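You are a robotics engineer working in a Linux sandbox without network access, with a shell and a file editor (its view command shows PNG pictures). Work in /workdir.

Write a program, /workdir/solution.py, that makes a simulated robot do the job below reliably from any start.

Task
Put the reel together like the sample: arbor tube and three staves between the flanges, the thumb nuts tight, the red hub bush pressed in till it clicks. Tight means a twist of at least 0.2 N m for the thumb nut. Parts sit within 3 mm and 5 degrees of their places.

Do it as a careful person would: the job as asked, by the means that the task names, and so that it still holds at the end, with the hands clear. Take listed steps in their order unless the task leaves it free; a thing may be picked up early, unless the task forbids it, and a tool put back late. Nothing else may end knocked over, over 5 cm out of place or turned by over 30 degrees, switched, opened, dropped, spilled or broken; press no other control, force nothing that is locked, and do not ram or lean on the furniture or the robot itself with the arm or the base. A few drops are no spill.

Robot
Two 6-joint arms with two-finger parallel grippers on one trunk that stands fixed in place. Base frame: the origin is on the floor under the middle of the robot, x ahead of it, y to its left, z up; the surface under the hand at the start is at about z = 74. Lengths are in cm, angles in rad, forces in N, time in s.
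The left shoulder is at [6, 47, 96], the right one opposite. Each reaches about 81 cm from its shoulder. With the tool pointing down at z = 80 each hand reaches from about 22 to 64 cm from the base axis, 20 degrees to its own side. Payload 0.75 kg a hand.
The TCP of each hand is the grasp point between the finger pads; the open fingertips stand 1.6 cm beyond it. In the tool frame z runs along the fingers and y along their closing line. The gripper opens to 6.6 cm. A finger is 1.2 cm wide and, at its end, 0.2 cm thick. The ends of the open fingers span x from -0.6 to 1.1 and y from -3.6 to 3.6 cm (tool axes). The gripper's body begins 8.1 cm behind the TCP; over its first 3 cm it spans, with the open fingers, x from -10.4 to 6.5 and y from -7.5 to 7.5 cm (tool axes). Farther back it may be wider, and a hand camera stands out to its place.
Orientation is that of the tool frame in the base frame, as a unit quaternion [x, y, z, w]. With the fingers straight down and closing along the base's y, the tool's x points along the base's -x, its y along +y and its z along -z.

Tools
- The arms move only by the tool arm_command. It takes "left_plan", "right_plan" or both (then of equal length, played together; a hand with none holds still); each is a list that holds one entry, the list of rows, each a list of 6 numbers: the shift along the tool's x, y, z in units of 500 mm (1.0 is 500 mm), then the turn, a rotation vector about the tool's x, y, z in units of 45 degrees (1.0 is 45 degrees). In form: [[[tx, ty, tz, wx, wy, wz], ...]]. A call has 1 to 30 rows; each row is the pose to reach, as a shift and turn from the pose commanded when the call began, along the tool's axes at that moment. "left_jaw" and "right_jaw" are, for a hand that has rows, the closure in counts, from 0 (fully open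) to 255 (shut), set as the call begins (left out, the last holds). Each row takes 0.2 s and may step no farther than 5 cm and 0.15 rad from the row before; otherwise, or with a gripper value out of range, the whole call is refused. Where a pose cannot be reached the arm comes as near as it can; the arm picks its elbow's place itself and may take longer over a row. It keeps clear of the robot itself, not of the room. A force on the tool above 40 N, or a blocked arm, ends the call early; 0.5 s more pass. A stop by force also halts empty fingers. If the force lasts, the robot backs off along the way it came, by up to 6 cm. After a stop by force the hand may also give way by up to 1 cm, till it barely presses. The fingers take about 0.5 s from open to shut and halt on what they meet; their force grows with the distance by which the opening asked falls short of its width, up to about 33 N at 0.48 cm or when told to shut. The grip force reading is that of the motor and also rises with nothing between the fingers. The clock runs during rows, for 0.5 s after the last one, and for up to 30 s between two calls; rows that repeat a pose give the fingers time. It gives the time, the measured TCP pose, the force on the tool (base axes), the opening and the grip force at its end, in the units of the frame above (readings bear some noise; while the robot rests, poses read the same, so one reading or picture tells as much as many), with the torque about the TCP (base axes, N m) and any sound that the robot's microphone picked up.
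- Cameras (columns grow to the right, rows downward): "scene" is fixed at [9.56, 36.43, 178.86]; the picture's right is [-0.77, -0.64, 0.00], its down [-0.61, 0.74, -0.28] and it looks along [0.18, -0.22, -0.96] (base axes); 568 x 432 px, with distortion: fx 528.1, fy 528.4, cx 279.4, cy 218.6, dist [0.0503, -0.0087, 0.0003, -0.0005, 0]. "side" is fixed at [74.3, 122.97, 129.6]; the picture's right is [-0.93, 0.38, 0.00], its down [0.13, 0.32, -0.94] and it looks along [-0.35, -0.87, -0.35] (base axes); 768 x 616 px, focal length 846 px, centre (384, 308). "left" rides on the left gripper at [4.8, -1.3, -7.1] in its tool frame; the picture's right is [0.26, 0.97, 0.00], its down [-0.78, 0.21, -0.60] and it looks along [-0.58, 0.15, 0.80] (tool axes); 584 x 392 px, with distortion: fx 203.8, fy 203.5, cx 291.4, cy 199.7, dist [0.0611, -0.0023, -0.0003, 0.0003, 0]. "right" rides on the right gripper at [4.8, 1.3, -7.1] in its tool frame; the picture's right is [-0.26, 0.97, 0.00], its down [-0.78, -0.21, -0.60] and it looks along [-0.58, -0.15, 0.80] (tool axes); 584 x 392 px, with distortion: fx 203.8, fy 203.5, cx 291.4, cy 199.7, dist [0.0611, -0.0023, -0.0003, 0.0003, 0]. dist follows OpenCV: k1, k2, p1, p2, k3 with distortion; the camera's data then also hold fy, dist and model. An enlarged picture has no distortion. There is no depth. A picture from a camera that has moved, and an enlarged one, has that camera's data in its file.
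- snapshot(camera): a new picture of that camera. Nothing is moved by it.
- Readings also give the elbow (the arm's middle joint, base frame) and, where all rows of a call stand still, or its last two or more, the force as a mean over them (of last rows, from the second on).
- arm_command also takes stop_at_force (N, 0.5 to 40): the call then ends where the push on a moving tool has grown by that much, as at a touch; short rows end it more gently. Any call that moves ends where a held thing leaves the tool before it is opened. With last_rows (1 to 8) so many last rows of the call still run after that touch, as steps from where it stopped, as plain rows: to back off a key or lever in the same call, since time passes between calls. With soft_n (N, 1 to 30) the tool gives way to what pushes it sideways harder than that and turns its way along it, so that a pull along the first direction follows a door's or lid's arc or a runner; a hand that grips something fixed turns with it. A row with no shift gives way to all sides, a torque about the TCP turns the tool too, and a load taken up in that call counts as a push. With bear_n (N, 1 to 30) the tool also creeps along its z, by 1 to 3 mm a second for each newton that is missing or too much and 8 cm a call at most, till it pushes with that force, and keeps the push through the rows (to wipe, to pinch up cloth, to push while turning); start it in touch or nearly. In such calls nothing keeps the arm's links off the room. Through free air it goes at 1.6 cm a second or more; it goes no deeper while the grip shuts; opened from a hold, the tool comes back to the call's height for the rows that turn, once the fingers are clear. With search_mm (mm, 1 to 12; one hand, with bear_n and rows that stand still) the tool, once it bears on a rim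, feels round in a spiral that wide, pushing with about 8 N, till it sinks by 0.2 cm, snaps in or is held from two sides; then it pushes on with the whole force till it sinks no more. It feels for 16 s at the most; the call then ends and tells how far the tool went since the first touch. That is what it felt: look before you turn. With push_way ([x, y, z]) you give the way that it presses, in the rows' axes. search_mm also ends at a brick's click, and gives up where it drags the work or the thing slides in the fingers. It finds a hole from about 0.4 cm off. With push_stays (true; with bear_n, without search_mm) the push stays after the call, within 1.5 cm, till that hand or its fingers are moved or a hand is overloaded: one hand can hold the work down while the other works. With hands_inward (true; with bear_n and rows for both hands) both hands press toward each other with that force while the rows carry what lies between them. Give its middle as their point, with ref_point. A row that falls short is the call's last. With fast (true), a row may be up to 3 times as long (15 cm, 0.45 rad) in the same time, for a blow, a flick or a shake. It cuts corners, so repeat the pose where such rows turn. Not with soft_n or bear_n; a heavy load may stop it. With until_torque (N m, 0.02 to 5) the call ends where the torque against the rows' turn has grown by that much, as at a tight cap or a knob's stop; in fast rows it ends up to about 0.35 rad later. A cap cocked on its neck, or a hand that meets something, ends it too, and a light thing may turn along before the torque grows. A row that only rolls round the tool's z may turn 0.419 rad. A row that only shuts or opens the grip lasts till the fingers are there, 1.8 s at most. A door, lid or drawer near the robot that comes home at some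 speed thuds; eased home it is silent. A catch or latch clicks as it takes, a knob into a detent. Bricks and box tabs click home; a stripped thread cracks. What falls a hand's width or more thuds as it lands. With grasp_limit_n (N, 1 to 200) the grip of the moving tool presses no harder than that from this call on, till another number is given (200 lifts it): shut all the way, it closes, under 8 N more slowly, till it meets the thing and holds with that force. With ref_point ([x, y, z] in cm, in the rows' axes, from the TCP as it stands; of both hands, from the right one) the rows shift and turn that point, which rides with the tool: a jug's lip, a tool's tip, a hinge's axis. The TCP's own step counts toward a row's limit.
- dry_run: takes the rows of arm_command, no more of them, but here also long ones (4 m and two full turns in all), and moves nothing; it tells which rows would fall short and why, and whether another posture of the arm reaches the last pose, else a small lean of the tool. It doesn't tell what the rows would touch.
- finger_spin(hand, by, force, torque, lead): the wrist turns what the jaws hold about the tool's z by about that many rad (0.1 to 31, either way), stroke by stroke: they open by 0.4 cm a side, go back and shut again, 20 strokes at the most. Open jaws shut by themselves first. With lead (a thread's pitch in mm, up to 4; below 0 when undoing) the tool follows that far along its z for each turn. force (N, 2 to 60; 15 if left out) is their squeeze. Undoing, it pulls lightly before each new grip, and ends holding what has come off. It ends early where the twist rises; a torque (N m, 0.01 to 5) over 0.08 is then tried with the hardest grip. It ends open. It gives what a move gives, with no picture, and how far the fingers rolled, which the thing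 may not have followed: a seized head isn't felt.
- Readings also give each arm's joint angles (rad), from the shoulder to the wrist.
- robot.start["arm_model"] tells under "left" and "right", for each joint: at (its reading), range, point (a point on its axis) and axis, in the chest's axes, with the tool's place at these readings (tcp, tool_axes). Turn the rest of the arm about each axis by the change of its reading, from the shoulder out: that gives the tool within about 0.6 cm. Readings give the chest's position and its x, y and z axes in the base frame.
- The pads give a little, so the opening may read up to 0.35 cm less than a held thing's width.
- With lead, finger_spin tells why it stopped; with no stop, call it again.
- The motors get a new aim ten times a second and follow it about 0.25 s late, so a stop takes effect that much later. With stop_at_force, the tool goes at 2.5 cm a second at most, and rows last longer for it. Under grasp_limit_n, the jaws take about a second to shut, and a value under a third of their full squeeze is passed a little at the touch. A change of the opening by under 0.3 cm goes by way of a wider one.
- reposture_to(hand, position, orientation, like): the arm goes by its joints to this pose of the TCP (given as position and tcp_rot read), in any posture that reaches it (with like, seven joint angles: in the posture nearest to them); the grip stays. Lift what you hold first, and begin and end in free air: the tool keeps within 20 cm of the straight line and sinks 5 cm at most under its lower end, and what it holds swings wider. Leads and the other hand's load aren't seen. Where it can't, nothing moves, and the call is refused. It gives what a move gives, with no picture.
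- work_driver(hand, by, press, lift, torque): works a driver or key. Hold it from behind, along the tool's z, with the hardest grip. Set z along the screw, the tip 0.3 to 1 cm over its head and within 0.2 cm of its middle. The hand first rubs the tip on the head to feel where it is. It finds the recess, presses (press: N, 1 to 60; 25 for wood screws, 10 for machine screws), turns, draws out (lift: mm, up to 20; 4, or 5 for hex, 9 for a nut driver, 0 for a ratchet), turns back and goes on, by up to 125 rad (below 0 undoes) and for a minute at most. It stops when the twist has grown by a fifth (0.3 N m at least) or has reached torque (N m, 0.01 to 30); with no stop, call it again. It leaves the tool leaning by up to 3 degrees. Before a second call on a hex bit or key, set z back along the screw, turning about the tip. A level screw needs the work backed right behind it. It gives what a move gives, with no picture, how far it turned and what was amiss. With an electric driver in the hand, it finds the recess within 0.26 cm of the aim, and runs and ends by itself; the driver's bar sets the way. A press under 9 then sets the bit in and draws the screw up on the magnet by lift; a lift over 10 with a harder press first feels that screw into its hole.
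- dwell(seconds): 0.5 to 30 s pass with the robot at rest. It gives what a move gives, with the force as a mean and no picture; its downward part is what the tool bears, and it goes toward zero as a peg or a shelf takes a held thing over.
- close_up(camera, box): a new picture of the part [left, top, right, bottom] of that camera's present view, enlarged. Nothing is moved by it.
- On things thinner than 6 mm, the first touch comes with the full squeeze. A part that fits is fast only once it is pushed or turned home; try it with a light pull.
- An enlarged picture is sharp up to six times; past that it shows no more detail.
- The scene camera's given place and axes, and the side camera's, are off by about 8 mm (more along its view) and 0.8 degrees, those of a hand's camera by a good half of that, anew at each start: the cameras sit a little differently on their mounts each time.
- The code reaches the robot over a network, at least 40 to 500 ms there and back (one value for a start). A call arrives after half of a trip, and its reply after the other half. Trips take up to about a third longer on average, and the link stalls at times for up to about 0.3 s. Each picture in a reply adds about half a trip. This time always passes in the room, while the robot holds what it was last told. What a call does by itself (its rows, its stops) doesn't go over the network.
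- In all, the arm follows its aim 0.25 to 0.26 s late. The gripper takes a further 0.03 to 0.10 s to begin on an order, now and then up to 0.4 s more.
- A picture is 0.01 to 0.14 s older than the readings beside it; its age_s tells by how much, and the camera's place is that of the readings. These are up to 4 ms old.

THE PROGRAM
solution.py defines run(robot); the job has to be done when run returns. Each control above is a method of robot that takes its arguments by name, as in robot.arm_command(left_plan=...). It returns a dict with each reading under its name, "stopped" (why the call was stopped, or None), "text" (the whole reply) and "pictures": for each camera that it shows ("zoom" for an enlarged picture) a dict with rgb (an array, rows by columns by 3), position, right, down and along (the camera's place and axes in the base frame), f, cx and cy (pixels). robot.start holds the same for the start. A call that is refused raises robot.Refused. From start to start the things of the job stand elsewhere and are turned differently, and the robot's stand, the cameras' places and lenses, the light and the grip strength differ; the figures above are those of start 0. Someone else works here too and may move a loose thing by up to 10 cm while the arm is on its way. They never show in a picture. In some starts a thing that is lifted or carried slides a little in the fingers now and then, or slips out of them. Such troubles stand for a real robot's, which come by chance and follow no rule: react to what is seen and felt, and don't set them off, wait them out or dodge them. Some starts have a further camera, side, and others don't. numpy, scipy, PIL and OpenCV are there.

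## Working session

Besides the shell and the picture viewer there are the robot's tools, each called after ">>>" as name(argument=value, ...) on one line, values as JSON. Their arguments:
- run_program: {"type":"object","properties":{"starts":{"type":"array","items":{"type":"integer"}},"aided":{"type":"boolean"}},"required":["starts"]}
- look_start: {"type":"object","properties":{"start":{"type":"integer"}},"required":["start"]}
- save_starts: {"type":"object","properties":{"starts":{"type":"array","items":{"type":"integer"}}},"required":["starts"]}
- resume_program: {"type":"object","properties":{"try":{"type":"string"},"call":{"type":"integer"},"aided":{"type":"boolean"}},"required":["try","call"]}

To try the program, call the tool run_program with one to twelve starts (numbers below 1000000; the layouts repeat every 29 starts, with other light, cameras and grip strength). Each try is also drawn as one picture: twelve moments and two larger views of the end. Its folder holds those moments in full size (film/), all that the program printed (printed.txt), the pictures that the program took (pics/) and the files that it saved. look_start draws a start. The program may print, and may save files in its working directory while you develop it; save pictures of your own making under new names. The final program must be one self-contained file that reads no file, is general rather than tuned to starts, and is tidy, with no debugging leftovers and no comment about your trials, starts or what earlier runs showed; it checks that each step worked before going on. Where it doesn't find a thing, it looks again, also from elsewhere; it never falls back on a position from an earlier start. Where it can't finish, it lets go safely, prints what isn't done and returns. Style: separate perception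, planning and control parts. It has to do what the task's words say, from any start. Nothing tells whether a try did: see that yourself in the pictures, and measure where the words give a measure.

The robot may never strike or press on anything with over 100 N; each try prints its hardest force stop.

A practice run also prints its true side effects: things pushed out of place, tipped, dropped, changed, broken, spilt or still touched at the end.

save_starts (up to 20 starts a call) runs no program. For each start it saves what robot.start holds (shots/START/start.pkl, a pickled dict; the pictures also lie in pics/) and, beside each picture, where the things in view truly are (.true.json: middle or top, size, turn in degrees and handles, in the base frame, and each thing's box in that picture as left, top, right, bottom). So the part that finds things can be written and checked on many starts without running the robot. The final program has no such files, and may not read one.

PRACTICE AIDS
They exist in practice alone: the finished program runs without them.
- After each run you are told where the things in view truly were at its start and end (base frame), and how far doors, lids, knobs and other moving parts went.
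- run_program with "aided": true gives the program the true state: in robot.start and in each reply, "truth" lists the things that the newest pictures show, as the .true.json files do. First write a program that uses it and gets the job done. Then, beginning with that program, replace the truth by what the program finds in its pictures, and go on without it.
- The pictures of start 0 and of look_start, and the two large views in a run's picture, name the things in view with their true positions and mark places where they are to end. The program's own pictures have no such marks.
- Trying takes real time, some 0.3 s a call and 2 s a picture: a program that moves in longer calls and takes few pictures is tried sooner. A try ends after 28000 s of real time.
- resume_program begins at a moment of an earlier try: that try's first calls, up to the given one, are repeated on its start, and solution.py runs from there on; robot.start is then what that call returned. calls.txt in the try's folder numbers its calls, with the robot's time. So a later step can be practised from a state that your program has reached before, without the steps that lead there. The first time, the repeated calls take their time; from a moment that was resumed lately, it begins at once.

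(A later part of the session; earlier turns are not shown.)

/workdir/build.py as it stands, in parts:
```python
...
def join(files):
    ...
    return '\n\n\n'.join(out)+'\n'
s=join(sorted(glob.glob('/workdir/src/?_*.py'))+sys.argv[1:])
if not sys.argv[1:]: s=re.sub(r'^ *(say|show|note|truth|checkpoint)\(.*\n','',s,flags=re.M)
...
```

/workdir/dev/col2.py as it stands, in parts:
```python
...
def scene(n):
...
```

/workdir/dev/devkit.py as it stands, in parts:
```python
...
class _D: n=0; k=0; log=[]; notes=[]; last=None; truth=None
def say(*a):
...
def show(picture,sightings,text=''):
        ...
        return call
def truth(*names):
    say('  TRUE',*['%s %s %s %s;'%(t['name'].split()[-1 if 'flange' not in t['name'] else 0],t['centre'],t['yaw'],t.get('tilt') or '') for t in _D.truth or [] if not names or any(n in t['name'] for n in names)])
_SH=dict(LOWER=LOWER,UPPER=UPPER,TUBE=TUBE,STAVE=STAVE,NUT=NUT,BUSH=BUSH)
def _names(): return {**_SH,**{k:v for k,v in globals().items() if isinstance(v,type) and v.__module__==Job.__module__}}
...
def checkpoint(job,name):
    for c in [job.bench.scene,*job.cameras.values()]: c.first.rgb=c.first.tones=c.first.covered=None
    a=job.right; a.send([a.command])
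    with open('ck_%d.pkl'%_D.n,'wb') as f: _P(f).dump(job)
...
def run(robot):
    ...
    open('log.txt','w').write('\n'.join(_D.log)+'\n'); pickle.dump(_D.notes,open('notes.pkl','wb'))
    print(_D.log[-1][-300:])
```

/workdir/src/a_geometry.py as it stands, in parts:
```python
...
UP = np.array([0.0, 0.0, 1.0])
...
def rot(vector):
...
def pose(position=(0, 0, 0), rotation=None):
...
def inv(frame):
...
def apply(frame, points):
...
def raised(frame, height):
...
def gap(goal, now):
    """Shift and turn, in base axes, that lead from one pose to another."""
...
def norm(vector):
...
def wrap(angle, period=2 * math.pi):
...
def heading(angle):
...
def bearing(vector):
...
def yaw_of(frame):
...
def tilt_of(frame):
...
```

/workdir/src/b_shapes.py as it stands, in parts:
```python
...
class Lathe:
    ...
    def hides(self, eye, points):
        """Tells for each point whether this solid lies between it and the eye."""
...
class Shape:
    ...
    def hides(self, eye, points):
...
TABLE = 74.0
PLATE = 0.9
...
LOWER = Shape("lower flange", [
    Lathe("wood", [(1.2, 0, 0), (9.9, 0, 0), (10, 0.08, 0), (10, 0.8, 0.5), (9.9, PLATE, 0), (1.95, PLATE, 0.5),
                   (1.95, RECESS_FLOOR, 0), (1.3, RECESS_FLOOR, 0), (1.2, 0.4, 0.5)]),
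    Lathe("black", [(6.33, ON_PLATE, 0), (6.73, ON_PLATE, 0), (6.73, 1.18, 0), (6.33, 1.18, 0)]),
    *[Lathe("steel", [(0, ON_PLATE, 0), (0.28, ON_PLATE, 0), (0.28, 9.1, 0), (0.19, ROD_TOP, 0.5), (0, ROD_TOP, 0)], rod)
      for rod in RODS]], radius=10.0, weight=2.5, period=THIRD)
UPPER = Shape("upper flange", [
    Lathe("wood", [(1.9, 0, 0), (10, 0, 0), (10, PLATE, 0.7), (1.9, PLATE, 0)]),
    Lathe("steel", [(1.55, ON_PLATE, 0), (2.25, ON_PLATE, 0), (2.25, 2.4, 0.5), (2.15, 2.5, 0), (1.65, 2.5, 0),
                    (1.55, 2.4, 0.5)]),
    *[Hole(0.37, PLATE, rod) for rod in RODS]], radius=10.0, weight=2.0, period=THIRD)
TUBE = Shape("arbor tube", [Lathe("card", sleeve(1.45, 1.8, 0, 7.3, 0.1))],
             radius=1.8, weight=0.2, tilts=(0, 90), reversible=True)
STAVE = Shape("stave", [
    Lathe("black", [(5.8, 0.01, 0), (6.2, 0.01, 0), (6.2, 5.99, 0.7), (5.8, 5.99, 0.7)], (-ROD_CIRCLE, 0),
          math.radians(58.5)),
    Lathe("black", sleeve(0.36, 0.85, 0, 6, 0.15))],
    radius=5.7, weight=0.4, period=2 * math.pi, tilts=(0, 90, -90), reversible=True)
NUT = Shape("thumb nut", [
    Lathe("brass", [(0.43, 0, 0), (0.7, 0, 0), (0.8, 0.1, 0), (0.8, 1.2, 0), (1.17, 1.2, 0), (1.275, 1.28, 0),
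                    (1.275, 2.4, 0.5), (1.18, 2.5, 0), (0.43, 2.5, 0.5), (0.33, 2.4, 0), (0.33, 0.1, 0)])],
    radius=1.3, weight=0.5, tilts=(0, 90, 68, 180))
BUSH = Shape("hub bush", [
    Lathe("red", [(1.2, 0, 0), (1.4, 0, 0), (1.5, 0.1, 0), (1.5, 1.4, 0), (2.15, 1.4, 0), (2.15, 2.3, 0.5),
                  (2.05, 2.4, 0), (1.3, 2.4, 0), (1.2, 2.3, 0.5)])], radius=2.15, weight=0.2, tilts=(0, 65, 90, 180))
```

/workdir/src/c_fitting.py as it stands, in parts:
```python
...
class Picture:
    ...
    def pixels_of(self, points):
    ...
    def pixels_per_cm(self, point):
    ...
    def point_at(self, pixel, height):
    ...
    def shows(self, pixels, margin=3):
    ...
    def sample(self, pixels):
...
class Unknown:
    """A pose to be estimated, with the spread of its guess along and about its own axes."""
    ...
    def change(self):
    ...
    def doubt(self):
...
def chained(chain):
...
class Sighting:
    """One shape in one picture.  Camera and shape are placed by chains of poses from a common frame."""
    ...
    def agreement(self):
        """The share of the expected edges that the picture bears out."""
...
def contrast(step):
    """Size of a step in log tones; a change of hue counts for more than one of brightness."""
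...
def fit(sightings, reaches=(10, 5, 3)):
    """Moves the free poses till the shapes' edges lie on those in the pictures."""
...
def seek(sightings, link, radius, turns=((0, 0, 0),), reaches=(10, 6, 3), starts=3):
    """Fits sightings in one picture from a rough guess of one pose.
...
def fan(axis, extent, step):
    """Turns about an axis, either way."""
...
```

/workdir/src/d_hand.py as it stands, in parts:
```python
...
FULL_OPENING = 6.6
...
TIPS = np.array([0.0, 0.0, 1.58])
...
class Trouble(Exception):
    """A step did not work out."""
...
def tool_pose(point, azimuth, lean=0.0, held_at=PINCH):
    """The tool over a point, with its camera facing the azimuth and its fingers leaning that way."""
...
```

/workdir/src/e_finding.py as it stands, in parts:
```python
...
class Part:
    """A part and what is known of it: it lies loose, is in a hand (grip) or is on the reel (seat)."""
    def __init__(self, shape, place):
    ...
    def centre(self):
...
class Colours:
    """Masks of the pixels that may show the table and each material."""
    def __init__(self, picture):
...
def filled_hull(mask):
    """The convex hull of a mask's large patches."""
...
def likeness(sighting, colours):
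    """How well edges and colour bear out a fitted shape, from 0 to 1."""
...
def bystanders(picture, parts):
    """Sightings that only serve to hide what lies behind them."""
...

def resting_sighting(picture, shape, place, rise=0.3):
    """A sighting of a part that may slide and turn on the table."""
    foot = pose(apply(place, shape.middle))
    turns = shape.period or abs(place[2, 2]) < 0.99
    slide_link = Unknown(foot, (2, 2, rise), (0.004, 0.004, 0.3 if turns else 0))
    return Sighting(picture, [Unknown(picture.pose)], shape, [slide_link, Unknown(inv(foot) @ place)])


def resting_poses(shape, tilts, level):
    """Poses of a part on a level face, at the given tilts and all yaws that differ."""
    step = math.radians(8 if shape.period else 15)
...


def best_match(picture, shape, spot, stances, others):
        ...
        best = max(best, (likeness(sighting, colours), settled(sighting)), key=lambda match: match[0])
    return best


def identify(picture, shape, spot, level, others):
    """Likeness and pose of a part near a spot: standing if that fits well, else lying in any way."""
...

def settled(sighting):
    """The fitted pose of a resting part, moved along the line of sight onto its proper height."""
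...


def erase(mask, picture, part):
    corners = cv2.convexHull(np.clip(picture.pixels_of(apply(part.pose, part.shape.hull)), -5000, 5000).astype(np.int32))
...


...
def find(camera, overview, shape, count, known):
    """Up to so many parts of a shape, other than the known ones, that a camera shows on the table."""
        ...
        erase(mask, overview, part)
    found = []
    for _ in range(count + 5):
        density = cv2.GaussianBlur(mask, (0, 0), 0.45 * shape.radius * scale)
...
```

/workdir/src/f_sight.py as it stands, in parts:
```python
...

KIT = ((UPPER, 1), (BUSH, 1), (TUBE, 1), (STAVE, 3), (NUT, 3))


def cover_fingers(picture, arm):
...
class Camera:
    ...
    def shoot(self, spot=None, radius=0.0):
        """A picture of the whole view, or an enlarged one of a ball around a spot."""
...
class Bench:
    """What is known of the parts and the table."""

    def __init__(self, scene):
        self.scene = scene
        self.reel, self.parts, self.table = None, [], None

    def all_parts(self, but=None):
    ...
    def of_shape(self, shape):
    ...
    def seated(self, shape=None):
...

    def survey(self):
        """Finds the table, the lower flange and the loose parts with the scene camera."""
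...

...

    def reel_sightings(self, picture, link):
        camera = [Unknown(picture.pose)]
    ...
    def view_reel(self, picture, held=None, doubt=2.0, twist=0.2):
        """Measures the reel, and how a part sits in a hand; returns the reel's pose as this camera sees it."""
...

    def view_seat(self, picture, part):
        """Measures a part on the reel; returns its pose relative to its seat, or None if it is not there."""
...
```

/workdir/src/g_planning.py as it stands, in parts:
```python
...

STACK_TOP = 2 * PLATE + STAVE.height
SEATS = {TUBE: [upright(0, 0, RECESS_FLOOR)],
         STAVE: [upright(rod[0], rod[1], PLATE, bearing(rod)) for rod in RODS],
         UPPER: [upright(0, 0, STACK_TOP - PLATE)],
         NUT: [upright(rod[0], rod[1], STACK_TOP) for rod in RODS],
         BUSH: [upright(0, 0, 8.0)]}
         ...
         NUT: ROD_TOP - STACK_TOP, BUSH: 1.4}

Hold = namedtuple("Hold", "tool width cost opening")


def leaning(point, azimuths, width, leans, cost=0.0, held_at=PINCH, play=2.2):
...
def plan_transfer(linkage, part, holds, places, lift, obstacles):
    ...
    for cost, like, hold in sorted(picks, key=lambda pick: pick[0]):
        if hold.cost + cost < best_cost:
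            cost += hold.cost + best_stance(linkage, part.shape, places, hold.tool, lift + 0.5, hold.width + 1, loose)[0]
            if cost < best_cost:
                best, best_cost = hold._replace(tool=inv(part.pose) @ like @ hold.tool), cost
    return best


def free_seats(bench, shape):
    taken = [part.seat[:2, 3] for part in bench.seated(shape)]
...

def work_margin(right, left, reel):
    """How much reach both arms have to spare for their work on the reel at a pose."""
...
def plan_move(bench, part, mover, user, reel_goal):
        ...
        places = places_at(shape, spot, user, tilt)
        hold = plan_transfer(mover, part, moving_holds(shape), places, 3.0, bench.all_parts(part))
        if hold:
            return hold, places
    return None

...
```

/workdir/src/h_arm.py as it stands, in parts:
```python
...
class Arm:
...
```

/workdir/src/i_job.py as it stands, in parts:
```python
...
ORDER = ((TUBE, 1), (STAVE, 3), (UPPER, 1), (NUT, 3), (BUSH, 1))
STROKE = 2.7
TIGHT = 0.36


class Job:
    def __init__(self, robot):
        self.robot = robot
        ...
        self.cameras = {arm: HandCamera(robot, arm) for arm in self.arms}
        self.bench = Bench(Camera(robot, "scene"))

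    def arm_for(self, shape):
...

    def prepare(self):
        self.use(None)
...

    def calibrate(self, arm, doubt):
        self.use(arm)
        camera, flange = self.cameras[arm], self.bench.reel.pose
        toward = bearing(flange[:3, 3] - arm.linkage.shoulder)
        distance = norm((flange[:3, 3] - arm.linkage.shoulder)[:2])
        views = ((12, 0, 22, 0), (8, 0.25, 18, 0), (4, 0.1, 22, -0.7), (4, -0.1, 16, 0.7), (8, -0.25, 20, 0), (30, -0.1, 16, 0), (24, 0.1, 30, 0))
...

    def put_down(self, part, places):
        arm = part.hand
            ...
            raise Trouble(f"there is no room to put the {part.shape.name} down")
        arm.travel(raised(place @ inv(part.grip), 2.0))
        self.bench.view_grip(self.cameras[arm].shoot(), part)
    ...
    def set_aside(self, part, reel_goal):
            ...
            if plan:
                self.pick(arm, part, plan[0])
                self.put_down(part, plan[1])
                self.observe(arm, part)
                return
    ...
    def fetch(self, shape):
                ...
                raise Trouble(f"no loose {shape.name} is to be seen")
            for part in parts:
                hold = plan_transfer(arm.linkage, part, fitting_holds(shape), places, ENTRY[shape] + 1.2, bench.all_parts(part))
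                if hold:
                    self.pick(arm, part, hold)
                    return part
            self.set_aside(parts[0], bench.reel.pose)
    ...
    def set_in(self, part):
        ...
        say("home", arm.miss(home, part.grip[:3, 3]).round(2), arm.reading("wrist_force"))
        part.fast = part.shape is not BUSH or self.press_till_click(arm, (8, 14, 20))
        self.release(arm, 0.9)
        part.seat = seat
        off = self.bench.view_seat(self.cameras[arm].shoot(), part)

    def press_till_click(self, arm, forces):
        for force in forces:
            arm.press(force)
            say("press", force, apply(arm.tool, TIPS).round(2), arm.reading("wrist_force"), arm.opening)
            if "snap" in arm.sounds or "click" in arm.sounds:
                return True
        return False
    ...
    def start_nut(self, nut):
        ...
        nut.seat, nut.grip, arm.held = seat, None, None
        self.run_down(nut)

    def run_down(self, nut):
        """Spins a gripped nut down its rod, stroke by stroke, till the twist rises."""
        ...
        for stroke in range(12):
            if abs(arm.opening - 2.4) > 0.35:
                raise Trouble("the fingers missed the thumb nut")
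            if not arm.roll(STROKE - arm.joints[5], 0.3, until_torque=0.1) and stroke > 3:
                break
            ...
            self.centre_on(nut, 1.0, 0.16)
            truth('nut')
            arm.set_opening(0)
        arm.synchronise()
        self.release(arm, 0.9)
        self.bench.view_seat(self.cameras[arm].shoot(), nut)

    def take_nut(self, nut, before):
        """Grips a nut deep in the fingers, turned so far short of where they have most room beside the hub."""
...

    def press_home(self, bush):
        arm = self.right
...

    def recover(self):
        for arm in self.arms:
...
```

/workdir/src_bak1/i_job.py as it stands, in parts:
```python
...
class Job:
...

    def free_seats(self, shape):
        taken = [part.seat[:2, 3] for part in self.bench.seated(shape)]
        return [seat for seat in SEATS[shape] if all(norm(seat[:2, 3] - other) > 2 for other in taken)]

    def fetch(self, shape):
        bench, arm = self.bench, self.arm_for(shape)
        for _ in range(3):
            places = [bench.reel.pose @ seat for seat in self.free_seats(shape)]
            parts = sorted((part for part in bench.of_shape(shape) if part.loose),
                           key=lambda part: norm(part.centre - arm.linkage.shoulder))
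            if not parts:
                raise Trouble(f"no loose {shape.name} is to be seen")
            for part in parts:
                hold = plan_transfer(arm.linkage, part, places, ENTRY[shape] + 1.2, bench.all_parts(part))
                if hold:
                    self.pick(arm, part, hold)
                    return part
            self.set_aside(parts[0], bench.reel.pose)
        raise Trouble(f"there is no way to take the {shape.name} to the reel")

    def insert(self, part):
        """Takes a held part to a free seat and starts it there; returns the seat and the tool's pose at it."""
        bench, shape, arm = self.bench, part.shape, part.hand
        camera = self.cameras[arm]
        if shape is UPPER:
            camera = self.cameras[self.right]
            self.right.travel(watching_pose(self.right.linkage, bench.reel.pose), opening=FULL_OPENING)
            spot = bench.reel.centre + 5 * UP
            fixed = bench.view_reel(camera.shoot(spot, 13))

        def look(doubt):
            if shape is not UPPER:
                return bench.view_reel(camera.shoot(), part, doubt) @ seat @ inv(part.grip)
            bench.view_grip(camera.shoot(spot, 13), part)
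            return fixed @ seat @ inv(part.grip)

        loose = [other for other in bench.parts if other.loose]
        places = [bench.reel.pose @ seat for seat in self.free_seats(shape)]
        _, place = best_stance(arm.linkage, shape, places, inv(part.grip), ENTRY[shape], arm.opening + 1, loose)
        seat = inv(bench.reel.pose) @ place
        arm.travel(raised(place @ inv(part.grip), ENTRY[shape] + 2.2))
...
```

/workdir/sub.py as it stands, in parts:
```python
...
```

```bash
cd /workdir && cat > /tmp/e.py <<'E'
import sys; sys.path.insert(0,'/workdir')
from sub import *
# finding
cut('src/e_finding.py','def resting_sighting','def resting_poses','''def resting_sighting(picture, shape, place, rise=0.3):
    """A sighting of a part that may slide and turn; unless it stands on the table, it may lie askew too."""
    foot = pose(apply(place, shape.middle))
    turns = shape.period or abs(place[2, 2]) < 0.99
    tip = 0.004 if place[2, 2] > 0.999 and place[2, 3] < TABLE + 0.6 else 0.06
    slide_link = Unknown(foot, (2, 2, rise), (tip, tip, 0.3 if turns else 0))
    return Sighting(picture, [Unknown(picture.pose)], shape, [slide_link, Unknown(inv(foot) @ place)])


''')
cut('src/e_finding.py','def settled','def erase','''def settled(sighting, leeway=0.0):
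    """The fitted pose of a resting part, moved along the line of sight to within a leeway of its proper height."""
    link, picture = sighting.place[0], sighting.picture
    height = link.guess[2, 3] + np.clip(link.change()[2], -leeway, leeway)
    middle = picture.point_at(picture.pixels_of(link.value[:3, 3]), height)
    turn = link.value[:3, :3] if tilt_of(link.value) > 0.04 else rot(UP * yaw_of(link.value))
    return pose(middle, turn) @ sighting.place[1].value


''')
open('/workdir/src/e_finding.py','a').write('''

def find_on(camera, middle, shape, known):
    """A part of a shape that has come to lie on the flange whose top has the given middle, as a list."""
    picture, cell = camera.shoot(middle, 14), 0.2
    steps = np.arange(-10, 10.01, cell)
    points = middle + np.array([(x, y, 0.03) for x in steps for y in steps])
    pixels = picture.pixels_of(points)
    bare = picture.shows(pixels) & (np.linalg.norm(points - middle, axis=1) < LOWER.radius)
    for part in known:
        bare &= ~part.shape.hides(apply(inv(part.pose), picture.pose[:3, 3]), apply(inv(part.pose), points))
    bare = cv2.erode(bare.reshape(len(steps), -1).astype(np.uint8), np.ones((3, 3))) > 0
    if not bare.any():
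        return []
    tones = picture.sample(pixels.reshape(*bare.shape, 2))
    odd = (bare * np.clip(contrast(tones - np.median(tones[bare], axis=0)) - 0.12, 0, 0.3)).astype(np.float32)
    for _ in range(4):
        peak = cv2.GaussianBlur(odd, (0, 0), 0.45 * shape.radius / cell).argmax()
        cv2.circle(odd, divmod(int(peak), len(steps))[::-1], int(2.2 / cell), 0, -1)
        spot = points[peak] + UP
        score, place = identify(camera.shoot(spot, shape.radius + 6), shape, spot, middle[2], known)
        say('find_on', shape.name, spot.round(), round(score, 2))
        if score > 0.58:
            return [Part(shape, place)]
    return []
''')
# sight
sub('src/f_sight.py','''    def __init__(self, scene):
        self.scene = scene
        self.reel''','''    def __init__(self):
        self.reel''')
cut('src/f_sight.py','    def survey','    def reel_sightings','''    def free_seats(self, shape):
        taken = [part.seat[:2, 3] for part in self.seated(shape)]
        return [seat for seat in SEATS[shape] if all(norm(seat[:2, 3] - other) > 2 for other in taken)]

    def missing(self, shape):
        return len(SEATS[shape]) - len(self.of_shape(shape))

    def find_table(self, overview):
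        rim = cv2.convexHull(cv2.findNonZero(filled_hull(Colours(overview).table).astype(np.uint8)))[:, 0]
        self.table = np.array([overview.point_at(pixel, TABLE)[:2] for pixel in rim], np.float32)

    def find_reel(self, camera, overview):
        """Looks for the lower flange, with what is on it by now; tells whether it was seen."""
        if self.seated():
            with contextlib.suppress(Trouble):
                self.view_reel(camera.shoot(self.reel.centre, 22), doubt=12, twist=1.05)
                return True
            return False
        found = find(camera, overview, LOWER, 1, [])
        self.reel = found[0] if found else self.reel
        return bool(found)

    def find_parts(self, camera, overview):
        """Looks for the missing parts on the table, then on the flanges; tells whether all are known now."""
        for shape in (UPPER, BUSH, TUBE, STAVE, NUT):
            if self.missing(shape):
                self.parts += find(camera, overview, shape, self.missing(shape), self.all_parts())
        for shape in filter(self.missing, SEATS):
            for seat in self.free_seats(shape):
                if self.missing(shape):
                    self.parts.append(Part(shape, self.reel.pose @ seat))
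                    self.check_seat(camera.shoot(self.reel.centre + 5 * UP, 14), self.parts[-1], seat)
            tops = [apply(self.reel.pose, UP * PLATE)] * (not self.seated(UPPER))
            for top in tops + [apply(part.pose, UP * PLATE) for part in self.of_shape(UPPER)]:
                if self.missing(shape):
                    self.parts += find_on(camera, top, shape, self.all_parts())
        return not any(map(self.missing, SEATS))

    def refresh(self, picture, part, doubt=2.0):
        """Corrects the pose of a loose part from a picture; tells whether it was there."""
        sighting = resting_sighting(picture, part.shape, part.pose)
        near = [other for other in self.all_parts(part) if norm(other.centre - part.centre) < 25]
        seek([sighting] + bystanders(picture, near), sighting.place[0], doubt * picture.pixels_per_cm(part.centre),
             fan(UP, doubt / 10 if part.shape.period or not part.standing else 0, 0.05))
        score = likeness(sighting, Colours(picture))
        show(picture, [sighting], f"refresh {part.shape.name} {score:.2f} {sighting.place[0].change().round(2)}")
        if score > 0.52:
            part.pose = settled(sighting, 0.8)
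        return score > 0.52

''')
cut('src/f_sight.py','    def view_seat',None,'''    def check_seat(self, picture, part, seat):
        """Books a part as seated, as loose where it sits askew, or as missing where it is not there."""
        part.seat = seat
        reel = Unknown(self.view_reel(picture), 0.3, 0.01)
        part.seat = None
        sightings = self.reel_sightings(picture, reel)
        link = Unknown(seat, 0.3, (0.05, 0.05, 0.1 if part.shape.period else 0))
        own = Sighting(picture, sightings[0].camera, part.shape, [reel, link])
        fit(sightings + [own], (10, 6, 4, 3))
        show(picture, sightings + [own], f"seat {part.shape.name} {own.agreement():.2f} {link.change().round(3)} sd {link.doubt().round(3)}")
        part.pose, off = chained(own.place), np.maximum(np.abs(link.change()) - 2 * link.doubt(), 0)
        if own.agreement() < 0.55:
            self.parts.remove(part)
        elif norm(off[:2]) < 0.25 and off[2] < STANDS_PROUD.get(part.shape, 0.22) and norm(off[3:]) < 0.06:
            part.seat = seat
''')
sub('src/f_sight.py','''
KIT = ((UPPER, 1), (BUSH, 1), (TUBE, 1), (STAVE, 3), (NUT, 3))
''','')
s=open('/workdir/src/g_planning.py').read(); i=s.index('STACK_TOP ='); j=s.index('Hold = ')
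open('/workdir/src/b_shapes.py','a').write('\n# Where the parts go on the lower flange, in the order of assembly.\n'+s[i:j].rstrip()+'\n# How high over its seat a part may stand till it is fastened.\nSTANDS_PROUD = {NUT: 1.0, BUSH: 1.0}\n')
open('/workdir/src/g_planning.py','w').write(s[:i]+s[j:])
cut('src/g_planning.py','def free_seats','def work_margin','')
sub('src/i_job.py','free_seats(bench, shape)','bench.free_seats(shape)',0)
# job
cut('src/i_job.py','ORDER = ','class Job','''STROKE = 2.7
# Twist read at the wrist for a tight nut: the 0.2 N m asked for, the wrist's own friction and a margin.
TIGHT = 0.42


''')
sub('src/i_job.py','        self.bench = Bench(Camera(robot, "scene"))\n','        self.scene, self.bench = Camera(robot, "scene"), Bench()\n        self.calibrated = False\n')
cut('src/i_job.py','    def prepare','    def calibrate','''    def overviews(self):
        """Yields cameras with pictures of the table: the scene camera, then each hand's from several places."""
        self.use(None)
        overview = self.scene.shoot()
        self.bench.find_table(overview)
        yield self.scene, overview
        for arm, camera in self.cameras.items():
            self.use(arm)
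            for tool in lookouts(arm.linkage):
                arm.travel(tool, opening=FULL_OPENING)
                yield camera, camera.shoot()

    def locate_reel(self):
        """Returns the camera that has found the lower flange, and where."""
        for camera, overview in self.overviews():
            if self.bench.find_reel(camera, overview):
                return camera, self.bench.reel.pose
        raise Trouble("the lower flange is not to be seen")

    def take_stock(self):
        """Finds the reel and all parts that are not yet fast on it anew."""
        bench, seen = self.bench, False
        bench.parts = [part for part in bench.parts if part.fast]
        for camera, overview in self.overviews():
            seen = bench.find_reel(camera, overview) or seen
            if seen and bench.find_parts(camera, overview):
                break
        say("STOCK", [(p.shape.name[-4:], p.centre.round(1), round(tilt_of(p.pose), 2)) for p in bench.all_parts() if not p.fast])
        truth()
        if not seen:
            raise Trouble("the reel is not to be seen")

    def prepare(self):
        """Calibrates the arms and the cameras on the bare lower flange."""
        _, before = self.locate_reel()
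        self.calibrate(self.left, 2.0)
        self.calibrate(self.right, 0.3)
        measured = self.bench.reel.pose
        camera, after = self.locate_reel()
        if camera is self.scene:
            if norm(gap(after, before)[:3]) > 0.6:
                raise Trouble("the lower flange has been moved")
            camera.offset += gap(measured, after)[:3]
        self.calibrated = True
        self.take_stock()

''')
sub('src/i_job.py','''        toward = bearing(flange[:3, 3] - arm.linkage.shoulder)
        distance''','''        camera.fixes = []
        toward = bearing(flange[:3, 3] - arm.linkage.shoulder)
        distance''')
sub('src/i_job.py','''            for part in parts:
                hold = plan_transfer''','''            parts = [part for part in parts if norm((part.centre - bench.reel.centre)[:2]) < LOWER.radius + 2] or parts
            for part in parts:
                hold = plan_transfer''')
cut('src/i_job.py','        part.fast = part.shape is not BUSH','    def press_till_click','''        fast = part.shape is not BUSH or self.press_till_click(arm, (8, 14, 20))
        self.release(arm, 0.9)
        self.confirm(arm, part, seat)
        part.fast = fast

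    def confirm(self, arm, part, seat):
        self.bench.check_seat(self.cameras[arm].shoot(), part, seat)
        if part.seat is None:
            raise Trouble(f"the {part.shape.name} does not sit in its place")

''')
sub('src/i_job.py','        self.bench.view_seat(self.cameras[arm].shoot(), nut)\n','        self.confirm(arm, nut, nut.seat)\n')
sub('src/i_job.py','        self.run_down(nut)\n','        self.run_down(nut, 4)\n')
sub('src/i_job.py','def run_down(self, nut):','def run_down(self, nut, least):')
sub('src/i_job.py','and stroke > 3:','and stroke >= least:')
cut('src/i_job.py','    def take_nut','    def press_home','''    def tighten(self, nut):
        """Grips a nut deep in the fingers and turns it, bearing down so that the reel stays put."""
        arm, twists = self.right, []
        self.use(arm)
        toward = bearing(nut.centre - arm.linkage.shoulder)
        beside_hub = toward + wrap(bearing(nut.centre - self.bench.reel.centre) - toward, math.pi)
        arm.travel(tool_pose(apply(nut.pose, UP * 5.2), beside_hub + 0.35, held_at=TIPS), opening=3.6)
        for height in (3.8, 1.3, 0.4):
            self.centre_on(nut, height, 0.1)
        self.grip_nut()
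        arm.press(8)
        while len(twists) < 8 and max(twists, default=0) < TIGHT:
            arm.roll(0.12)
            twists.append(arm.twist)
        say("TWISTS", twists, arm.opening)
        nut.fast = max(twists) >= TIGHT or np.median(twists[-3:]) > TIGHT - 0.08
        if max(twists) < TIGHT / 2:
            arm.press(0)
            self.run_down(nut, 0)
        else:
            self.release(arm, 1.1)
            self.bench.view_reel(self.cameras[arm].shoot(), doubt=3.0, twist=0.8)

    def grip_nut(self):
        self.right.set_opening(0)
        if not 1.95 < self.right.opening < 2.8:
            raise Trouble("the fingers missed the thumb nut")

''')
sub('src/i_job.py','''            if abs(arm.opening - 2.4) > 0.35:
                raise Trouble("the fingers missed the thumb nut")
''','')
sub('src/i_job.py','''            truth('nut')
            arm.set_opening(0)
''','''            self.grip_nut()
''')
cut('src/i_job.py','    def recover',None,'''    def fit(self, shape):
        part = self.fetch(shape)
        if shape is NUT:
            self.start_nut(part)
        else:
            self.set_in(part)

    def open_steps(self):
        """What is still to be done, in order: a description, a method and its argument."""
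        steps = []
        for shape in SEATS:
            steps += [(f"fit the {shape.name}", self.fit, shape)] * len(self.bench.free_seats(shape))
            for part in self.bench.seated(shape):
                if not part.fast:
                    steps.append((f"fasten the {shape.name}", self.fasten, part))
        return steps

    def fasten(self, part):
        if part.shape is NUT:
            self.tighten(part)
        elif part.shape is BUSH:
            self.press_home(part)
        else:
            self.use(self.right)
            self.right.travel(watching_pose(self.right.linkage, self.bench.reel.pose), opening=FULL_OPENING)
            self.confirm(self.right, part, part.seat)
            part.fast = True

    def free_hands(self):
        """Puts back what a hand still holds and draws the fingers off the work."""
        for arm in self.arms:
            if arm.held and arm.opening > 0.15:
                self.put_down(arm.held, arm.held.pose)
            elif arm.held or arm.tool[2, 3] < CLEAR_HEIGHT + 1:
                self.release(arm, 1.0)

    def work(self):
        """Does the open steps in turn; after any trouble it frees the hands and takes stock."""
        troubles, fewest, shaken = 0, math.inf, False
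        while (steps := self.open_steps()) and troubles < 7:
            troubles, fewest = (0, len(steps)) if len(steps) < fewest else (troubles + 1, fewest)
            checkpoint(self, f"{len(steps)} {shaken}")
            try:
                if shaken:
                    self.free_hands()
                if not self.calibrated:
                    self.prepare()
                elif shaken:
                    self.take_stock()
                shaken = False
                self.bring_reel()
                _, action, subject = self.open_steps()[0]
                action(subject)
                truth("lower", getattr(subject, "shape", subject).name.split()[-1])
            except (Trouble, self.robot.Refused) as trouble:
                say("TROUBLE", trouble)
                print(f"Trouble: {trouble}")
                shaken = True

    def finish(self):
        """Leaves the hands empty and clear, and tells what is not done."""
        for action in (self.free_hands, self.free_hands, self.right.park, self.left.park):
            with contextlib.suppress(Trouble, self.robot.Refused):
                action()
        undone = [description for description, _, _ in self.open_steps()]
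        say("RESULT", undone)
        print(f"Not done: {', '.join(undone)}." if undone else "The reel is put together.")


def run(robot):
    job = Job(robot)
    try:
        job.work()
    finally:
        job.finish()
''')
cut('src/i_job.py','    def put_down','        arm.travel(raised(place @ inv(part.grip), 2.0))','''    def put_down(self, part, place):
        arm = part.hand
''')
sub('src/i_job.py','''                self.pick(arm, part, plan[0])
                self.put_down(part, plan[1])
''','''                self.pick(arm, part, plan.hold)
                self.put_down(part, plan.place)
''')
sub('src/i_job.py','''                hold = plan_transfer(arm.linkage, part, fitting_holds(shape), places, ENTRY[shape] + 1.2, bench.all_parts(part))
                if hold:
                    self.pick(arm, part, hold)
''','''                plan = plan_transfer(arm.linkage, part, fitting_holds(shape), places, ENTRY[shape] + 1.2, bench.all_parts(part))
                if plan:
                    self.pick(arm, part, plan.hold)
''')
cut('src/g_planning.py','        if hold.cost + cost < best_cost:','    return best\n','''        if hold.cost + cost < best_cost:
            placing, place = best_stance(linkage, part.shape, places, hold.tool, lift + 0.5, hold.width + 1, loose)
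            if hold.cost + cost + placing < best_cost:
                same = inv(part.pose) @ like
                best, best_cost = Transfer(hold._replace(tool=same @ hold.tool), place @ inv(same)), hold.cost + cost + placing
''')
sub('src/g_planning.py','"tool width cost opening")\n','"tool width cost opening")\nTransfer = namedtuple("Transfer", "hold place")\n')
sub('src/g_planning.py','''        hold = plan_transfer(mover, part, moving_holds(shape), places, 3.0, bench.all_parts(part))
        if hold:
            return hold, places
''','''        plan = plan_transfer(mover, part, moving_holds(shape), places, 3.0, bench.all_parts(part))
        if plan:
            return plan
''')
open('/workdir/src/g_planning.py','a').write('''

def lookouts(linkage):
    """Tool poses from which the hand's camera looks straight down on the table."""
    inward = -math.copysign(1, linkage.shoulder[1])
    return [tool_pose(linkage.shoulder + distance * heading(inward * angle) + height * UP, inward * angle, 0.6)
            for distance, angle, height in ((46, 0.9, -2), (42, 0.3, 4), (62, 0.6, 4))]
''')
# devkit
sub('dev/devkit.py','job.bench.scene,','job.scene,')
sub('dev/devkit.py',"a=job.right; a.send([a.command])","a=job.right; job.robot.dwell(seconds=0.5)")
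E
python /tmp/e.py && cat > dev/m3.py <<'E'
def main(robot,job):
    job=job or Job(robot)
    try: job.work()
    except Exception: say(traceback.format_exc())
    job.finish()
E
python - <<'E'
import sys; sys.path.insert(0,'/workdir')
from sub import *
sub('src/i_job.py','troubles, fewest, shaken = 0, math.inf, False','troubles, fewest = 0, math.inf')
sub('src/i_job.py','shaken','self.shaken',0)
sub('src/i_job.py','self.calibrated = False','self.calibrated = self.shaken = False')
E
python build.py dev/devkit.py dev/m3.py
```

```text
(no output)
```

>>> run_program(starts=[4,5], aided=true)

```text
start 4: the program ran to its end; ended at 1324 s after 626 calls; force stops 0; side effects: none; picture: runs/027_start4/film.png
truly, at the start (base frame, cm): lower reel flange middle [51.6, 13.4, 78.6], turned -90.0 degrees; arbor tube middle [34.4, -4.0, 77.6], turned -120.0 degrees; upper reel flange middle [55.7, 36.9, 75.3], turned -78.0 degrees; barrel stave middle [58.8, -4.6, 77.0], turned 24.0 degrees; barrel stave middle [47.6, -4.1, 77.0], turned -91.0 degrees; barrel stave middle [52.1, -13.8, 77.0], turned -97.0 degrees; hub bush middle [36.8, 19.7, 75.2], turned -85.0 degrees; thumb nut middle [34.7, -14.0, 75.2], turned 80.0 degrees; thumb nut middle [40.7, -10.9, 75.2], turned -78.0 degrees; thumb nut middle [48.3, -31.5, 75.2], turned -59.0 degrees
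truly, at the end (base frame, cm): lower reel flange middle [35.5, -7.0, 78.6], turned -98.0 degrees; arbor tube middle [35.5, -7.0, 78.1], turned -126.0 degrees; upper reel flange middle [35.6, -7.0, 82.1], turned -98.0 degrees; barrel stave middle [33.8, -2.7, 77.9], turned 112.0 degrees; barrel stave middle [40.1, -7.5, 77.9], turned -8.0 degrees; barrel stave middle [32.8, -10.6, 77.9], turned -128.0 degrees; hub bush middle [35.6, -7.0, 83.3], turned -109.0 degrees; thumb nut middle [40.5, -7.6, 83.0], turned 40.0 degrees; thumb nut middle [33.6, -2.3, 83.0], turned -84.0 degrees; thumb nut middle [32.5, -10.9, 83.0], turned -54.0 degrees
Trouble: the right arm stopped in row 6 (right hand): the held thing left the tool; the commanded pose is now the measured one
Trouble: the thumb nut is not where it was
The reel is put together.
[626] RESULT []

start 5: the program ran to its end; ended at 1167 s after 527 calls; force stops 0; side effects: none; picture: runs/027_start5/film.png
truly, at the start (base frame, cm): lower reel flange middle [53.8, 2.6, 78.6], turned -92.0 degrees; arbor tube middle [53.8, -19.6, 77.6], turned 179.0 degrees; upper reel flange middle [60.2, 26.7, 75.3], turned -78.0 degrees; barrel stave middle [65.4, -16.5, 77.0], turned 35.0 degrees; barrel stave middle [53.7, -27.0, 77.0], turned -82.0 degrees; barrel stave middle [67.0, -31.9, 77.0], turned -114.0 degrees; hub bush middle [42.8, 18.3, 75.2], turned -91.0 degrees; thumb nut middle [42.1, -23.1, 75.2], turned -94.0 degrees; thumb nut middle [35.9, -23.3, 75.2], turned 68.0 degrees; thumb nut middle [55.1, -40.1, 75.2], turned 1.0 degrees
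truly, at the end (base frame, cm): lower reel flange middle [40.9, -8.9, 78.6], turned -110.0 degrees; arbor tube middle [41.0, -8.9, 78.0], turned -170.0 degrees; upper reel flange middle [40.9, -8.9, 82.1], turned -110.0 degrees; barrel stave middle [40.1, -4.4, 77.9], turned 100.0 degrees; barrel stave middle [45.2, -10.5, 77.9], turned -20.0 degrees; barrel stave middle [37.4, -11.9, 77.9], turned -141.0 degrees; hub bush middle [40.9, -8.9, 83.3], turned -80.0 degrees; thumb nut middle [45.6, -10.6, 83.0], turned 172.0 degrees; thumb nut middle [37.1, -12.2, 83.0], turned 24.0 degrees; thumb nut middle [40.0, -4.0, 83.0], turned 14.0 degrees
The reel is put together.
[527] RESULT []
```

```bash
cd /workdir; cat > S <<'E'
#!/bin/bash
# S prefix : digest of runs
for d in /workdir/runs/$1*; do ./L $d | grep -E "runs/|TROUBLE|RESULT|Error|File|heard|${2:-XXX}" | sed 's/EXTRA arm_command//; s/; the commanded pose.*//'; done
E
chmod +x S; ./S 027 "seat |TWISTS|press"
```

```text
/workdir/runs/027_start4
[88] TROUBLE the right arm stopped in row 6 (right hand): the held thing left the tool
[141] TROUBLE the thumb nut is not where it was
[230] v39 seat arbor tube 0.95 [-0.347 -0.087 0.055 -0.008 0.054 -0. ]
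[255] v49 seat stave 0.91 [-0.043 0.03 -0.017 -0.01 -0.001 -0.009]
[281] v59 seat stave 0.90 [-0.071 0.022 0.016 0.008 -0.003 0.001]
[318] v73 seat stave 0.87 [-0.015 -0.078 0.037 0.001 0.008 0.006]
[349] v81 seat upper flange 0.93 [ 0.05 -0.095 0.031 -0.001 0.001 -0.003]
[408] v98 seat thumb nut 0.85 [-0. -0.019 -0.158 -0.008 0.007 0. ]
[467] v115 seat thumb nut 0.92 [-0.014 0.006 0.013 -0.001 -0.013 -0. ]
[532] v136 seat thumb nut 0.94 [ 0.019 0.015 -0.123 -0.018 0.008 -0. ]
[547] TWISTS [0.2, 0.28, 0.33, 0.27, 0.47] 2.34
[569] TWISTS [0.26, 0.33, 0.39, 0.5] 2.29
[591] TWISTS [0.22, 0.3, 0.29, 0.04, 0.18, 0.19, 0.42] 2.29
[621]  {'heard': 'snap'}
[621] press 8 [35.81 -7.31 84. ] [-0.4, -0.8, 5.8] 4.1
[625] v158 seat hub bush 0.95 [ 0.121 -0.083 -0.032 -0.003 0.002 0. ]
[626] RESULT []
/workdir/runs/027_start5
[94] v13 seat arbor tube 0.94 [-0.256 -0.057 0.036 -0.019 0.039 -0. ]
[119] v23 seat stave 0.87 [-0.098 -0.029 0.001 0.006 -0.006 0.001]
[144] v33 seat stave 0.90 [-0.027 0.019 -0.061 0.004 0.006 -0.019]
[190] v47 seat stave 0.82 [ 0.005 -0.046 0.099 -0.022 0.004 0.03 ]
[234] v57 seat upper flange 0.95 [ 0.101 -0.059 -0.021 -0. -0. -0.002]
[314] v82 seat thumb nut 0.95 [-0.012 0.004 -0.021 0.019 0.006 -0. ]
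[369] v99 seat thumb nut 0.91 [-0.028 0.017 -0.012 0.002 -0.01 -0. ]
[432] v120 seat thumb nut 0.87 [-0.039 -0.011 0.101 -0.014 -0.001 0. ]
[449] TWISTS [0.36, 0.33, 0.17, 0.23, 0.45] 2.27
[471] TWISTS [0.22, 0.32, 0.41, 0.51] 2.44
[489] TWISTS [0.23, 0.3, 0.37, 0.46] 2.46
[521]  {'heard': 'snap'}
[522] press 8 [40.87 -9.44 84.32] [-2.7, 5.0, 6.2] 4.06
[526] v146 seat hub bush 0.95 [ 0.048 -0.081 -0.021 0.001 -0.002 -0. ]
[527] RESULT []
```

```bash
cd /workdir && ls -l --time-style=full-iso runs/027_start4/{log.txt,v001.jpg,calls.txt,film.png} runs/027_start5/{log.txt,v001.jpg,film.png} | awk '{print $7,$9}'; ls runs/027_start4 | grep -v '^v[0-9]' | tr '\n' ' '; du -sh runs; df -h /workdir | tail -1; ls runs/027_start4/pics | wc -l; head -5 runs/027_start4/calls.txt | cut -c1-200; ./L runs/027_start4 | grep -A14 TROUBLE | grep -v TRUE | cut -c1-130; uptime
```

```text
00:00:00.000000000 runs/027_start4/calls.txt
00:00:00.000000000 runs/027_start4/film.png
17:21:55.660916294 runs/027_start4/log.txt
16:55:08.370613651 runs/027_start4/v001.jpg
00:00:00.000000000 runs/027_start5/film.png
17:20:36.665478232 runs/027_start5/log.txt
16:55:00.946613338 runs/027_start5/v001.jpg
calls.txt ck_1.pkl ck_142.pkl ck_231.pkl ck_256.pkl ck_282.pkl ck_319.pkl ck_350.pkl ck_409.pkl ck_468.pkl ck_533.pkl ck_552.pkl ck_574.pkl ck_596.pkl ck_89.pkl film film.png log.txt notes.pkl pics printed.txt solution.py 1.3G	runs
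/dev/vda        252G  2.9G   79G   4% /
376
1 1.2 s dwell
2 2.3 s reposture_to
3 8.3 s arm_command
4 9.2 s reposture_to
5 14.6 s arm_command
[88] TROUBLE the right arm stopped in row 6 (right hand): the held thing left the tool; the commanded pose is now the measured one
[89] CHECKPOINT 9 True
[92] sync right True [-0.01 0.01 0.04 0. 0. 0. ]
[96] find lower flange [81. 11. 75.] 0.43
[97] find lower flange [52. 13. 75.] 0.96
[98] find upper flange [81. 11. 75.] 0.6
[99] find upper flange [57. 36. 75.] 0.94
[100] find hub bush [37. 20. 75.] 0.9
[101] find arbor tube [ 48. -21. 78.] 0.87
[102] find stave [61. -4. 77.] 0.81
[103] find stave [ 52. -14. 77.] 0.87
[104] find stave [47. -4. 77.] 0.72
[105] find thumb nut [ 49. -31. 75.] 0.74
[106] find thumb nut [ 41. -11. 75.] 0.8
[107] find thumb nut [ 35. -14. 75.] 0.76
--
[141] TROUBLE the thumb nut is not where it was
[142] CHECKPOINT 9 True
[148] find lower flange [81. 11. 75.] 0.43
[149] find lower flange [52. 13. 75.] 0.96
[150] find upper flange [81. 11. 75.] 0.6
[151] find upper flange [57. 36. 75.] 0.94
[152] find hub bush [37. 20. 75.] 0.91
[153] find arbor tube [ 48. -21. 78.] 0.86
[154] find stave [ 37. -29. 77.] 0.88
[155] find stave [61. -4. 77.] 0.82
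[156] find stave [ 52. -14. 77.] 0.87
[157] find thumb nut [ 43. -38. 75.] 0.76
[158] find thumb nut [ 49. -31. 75.] 0.76
[159] find thumb nut [ 40. -14. 75.] 0.8
[159] STOCK [('ange', array([52. , 13.4, 74.4]), 0.0), ('ange', array([56.2, 36.6, 74.4]), 0.0), ('bush', array([37.5, 19.7, 75.2]
 17:27:45 up  4:07,  0 users,  load average: 0.00, 0.07, 0.12
```

```bash
cd /workdir && cat > /tmp/e.py <<'E'
import sys; sys.path.insert(0,'/workdir')
from sub import *
cut('src/e_finding.py','    found = []\n    for _ in range(count + 5)','def find_on','''    found = {}
    for _ in range(count + 5):
        density = cv2.GaussianBlur(mask, (0, 0), 0.45 * shape.radius * scale)
        sure = [part for part, score in found.items() if score > 0.7]
        if len(sure) == count or density.max() < 0.04:
            break
        pixel = np.unravel_index(density.argmax(), density.shape)[::-1]
        cv2.circle(mask, tuple(map(int, pixel)), int(max(0.8 * shape.radius, 2) * scale), 0, -1)
        spot = overview.point_at(pixel, TABLE + (1 if shape.material == "wood" else shape.height / 2))
        picture = camera.shoot(spot, max(shape.radius + 5, 9))
        score, place = identify(picture, shape, spot, TABLE, known + sure)
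        if score > (0.7 if shape.material == "wood" else 0.52):
            part = Part(shape, place)
            if all(norm(part.centre - other.centre) > 2 for other in found):
                found[part] = score
                erase(mask, overview, part)
        say('find', shape.name, spot.round(), round(score, 2), place is not None and round(tilt_of(place), 2))
    return sorted(found, key=found.get, reverse=True)[:count]


''')
sub('src/f_sight.py','''        link = Unknown(seat, 0.3, (0.05, 0.05, 0.1 if part.shape.period else 0))
        own = Sighting(picture, sightings[0].camera, part.shape, [reel, link])
''','''        top = pose(2 * part.shape.middle)
        link = Unknown(seat @ top, 0.3, (0.03, 0.03, 0.1 if part.shape.period else 0))
        own = Sighting(picture, sightings[0].camera, part.shape, [reel, link, Unknown(inv(top))])
''')
sub('src/f_sight.py','norm(off[3:]) < 0.06','norm(off[3:]) < 0.08')
sub('src/i_job.py','while len(twists) < 8 and max(twists, default=0) < TIGHT:','while len(twists) < 9 and sum(twists[-2:]) < 2 * TIGHT + 0.08:')
sub('src/i_job.py','nut.fast = max(twists) >= TIGHT or np.median(twists[-3:]) > TIGHT - 0.08','nut.fast = sum(sorted(twists)[-2:]) > 2 * TIGHT')
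sub('src/i_job.py','max(twists) < TIGHT / 2','max(twists) < 0.2')
sub('src/i_job.py','TIGHT = 0.42','TIGHT = 0.35')
sub('src/i_job.py','p.centre.round(1), round','*p.centre.round(1).tolist(), round')
sub('dev/devkit.py',"    print(_D.log[-1][-300:])\n","")
sub('dev/devkit.py',"def truth(*names):\n","def truth(*names):\n    if not _D.truth: return\n")
open('/workdir/dev/devkit.py','a').write('def print(*a): pass\n')
E
python /tmp/e.py; python build.py dev/devkit.py dev/m3.py
```

```text
(no output)
```

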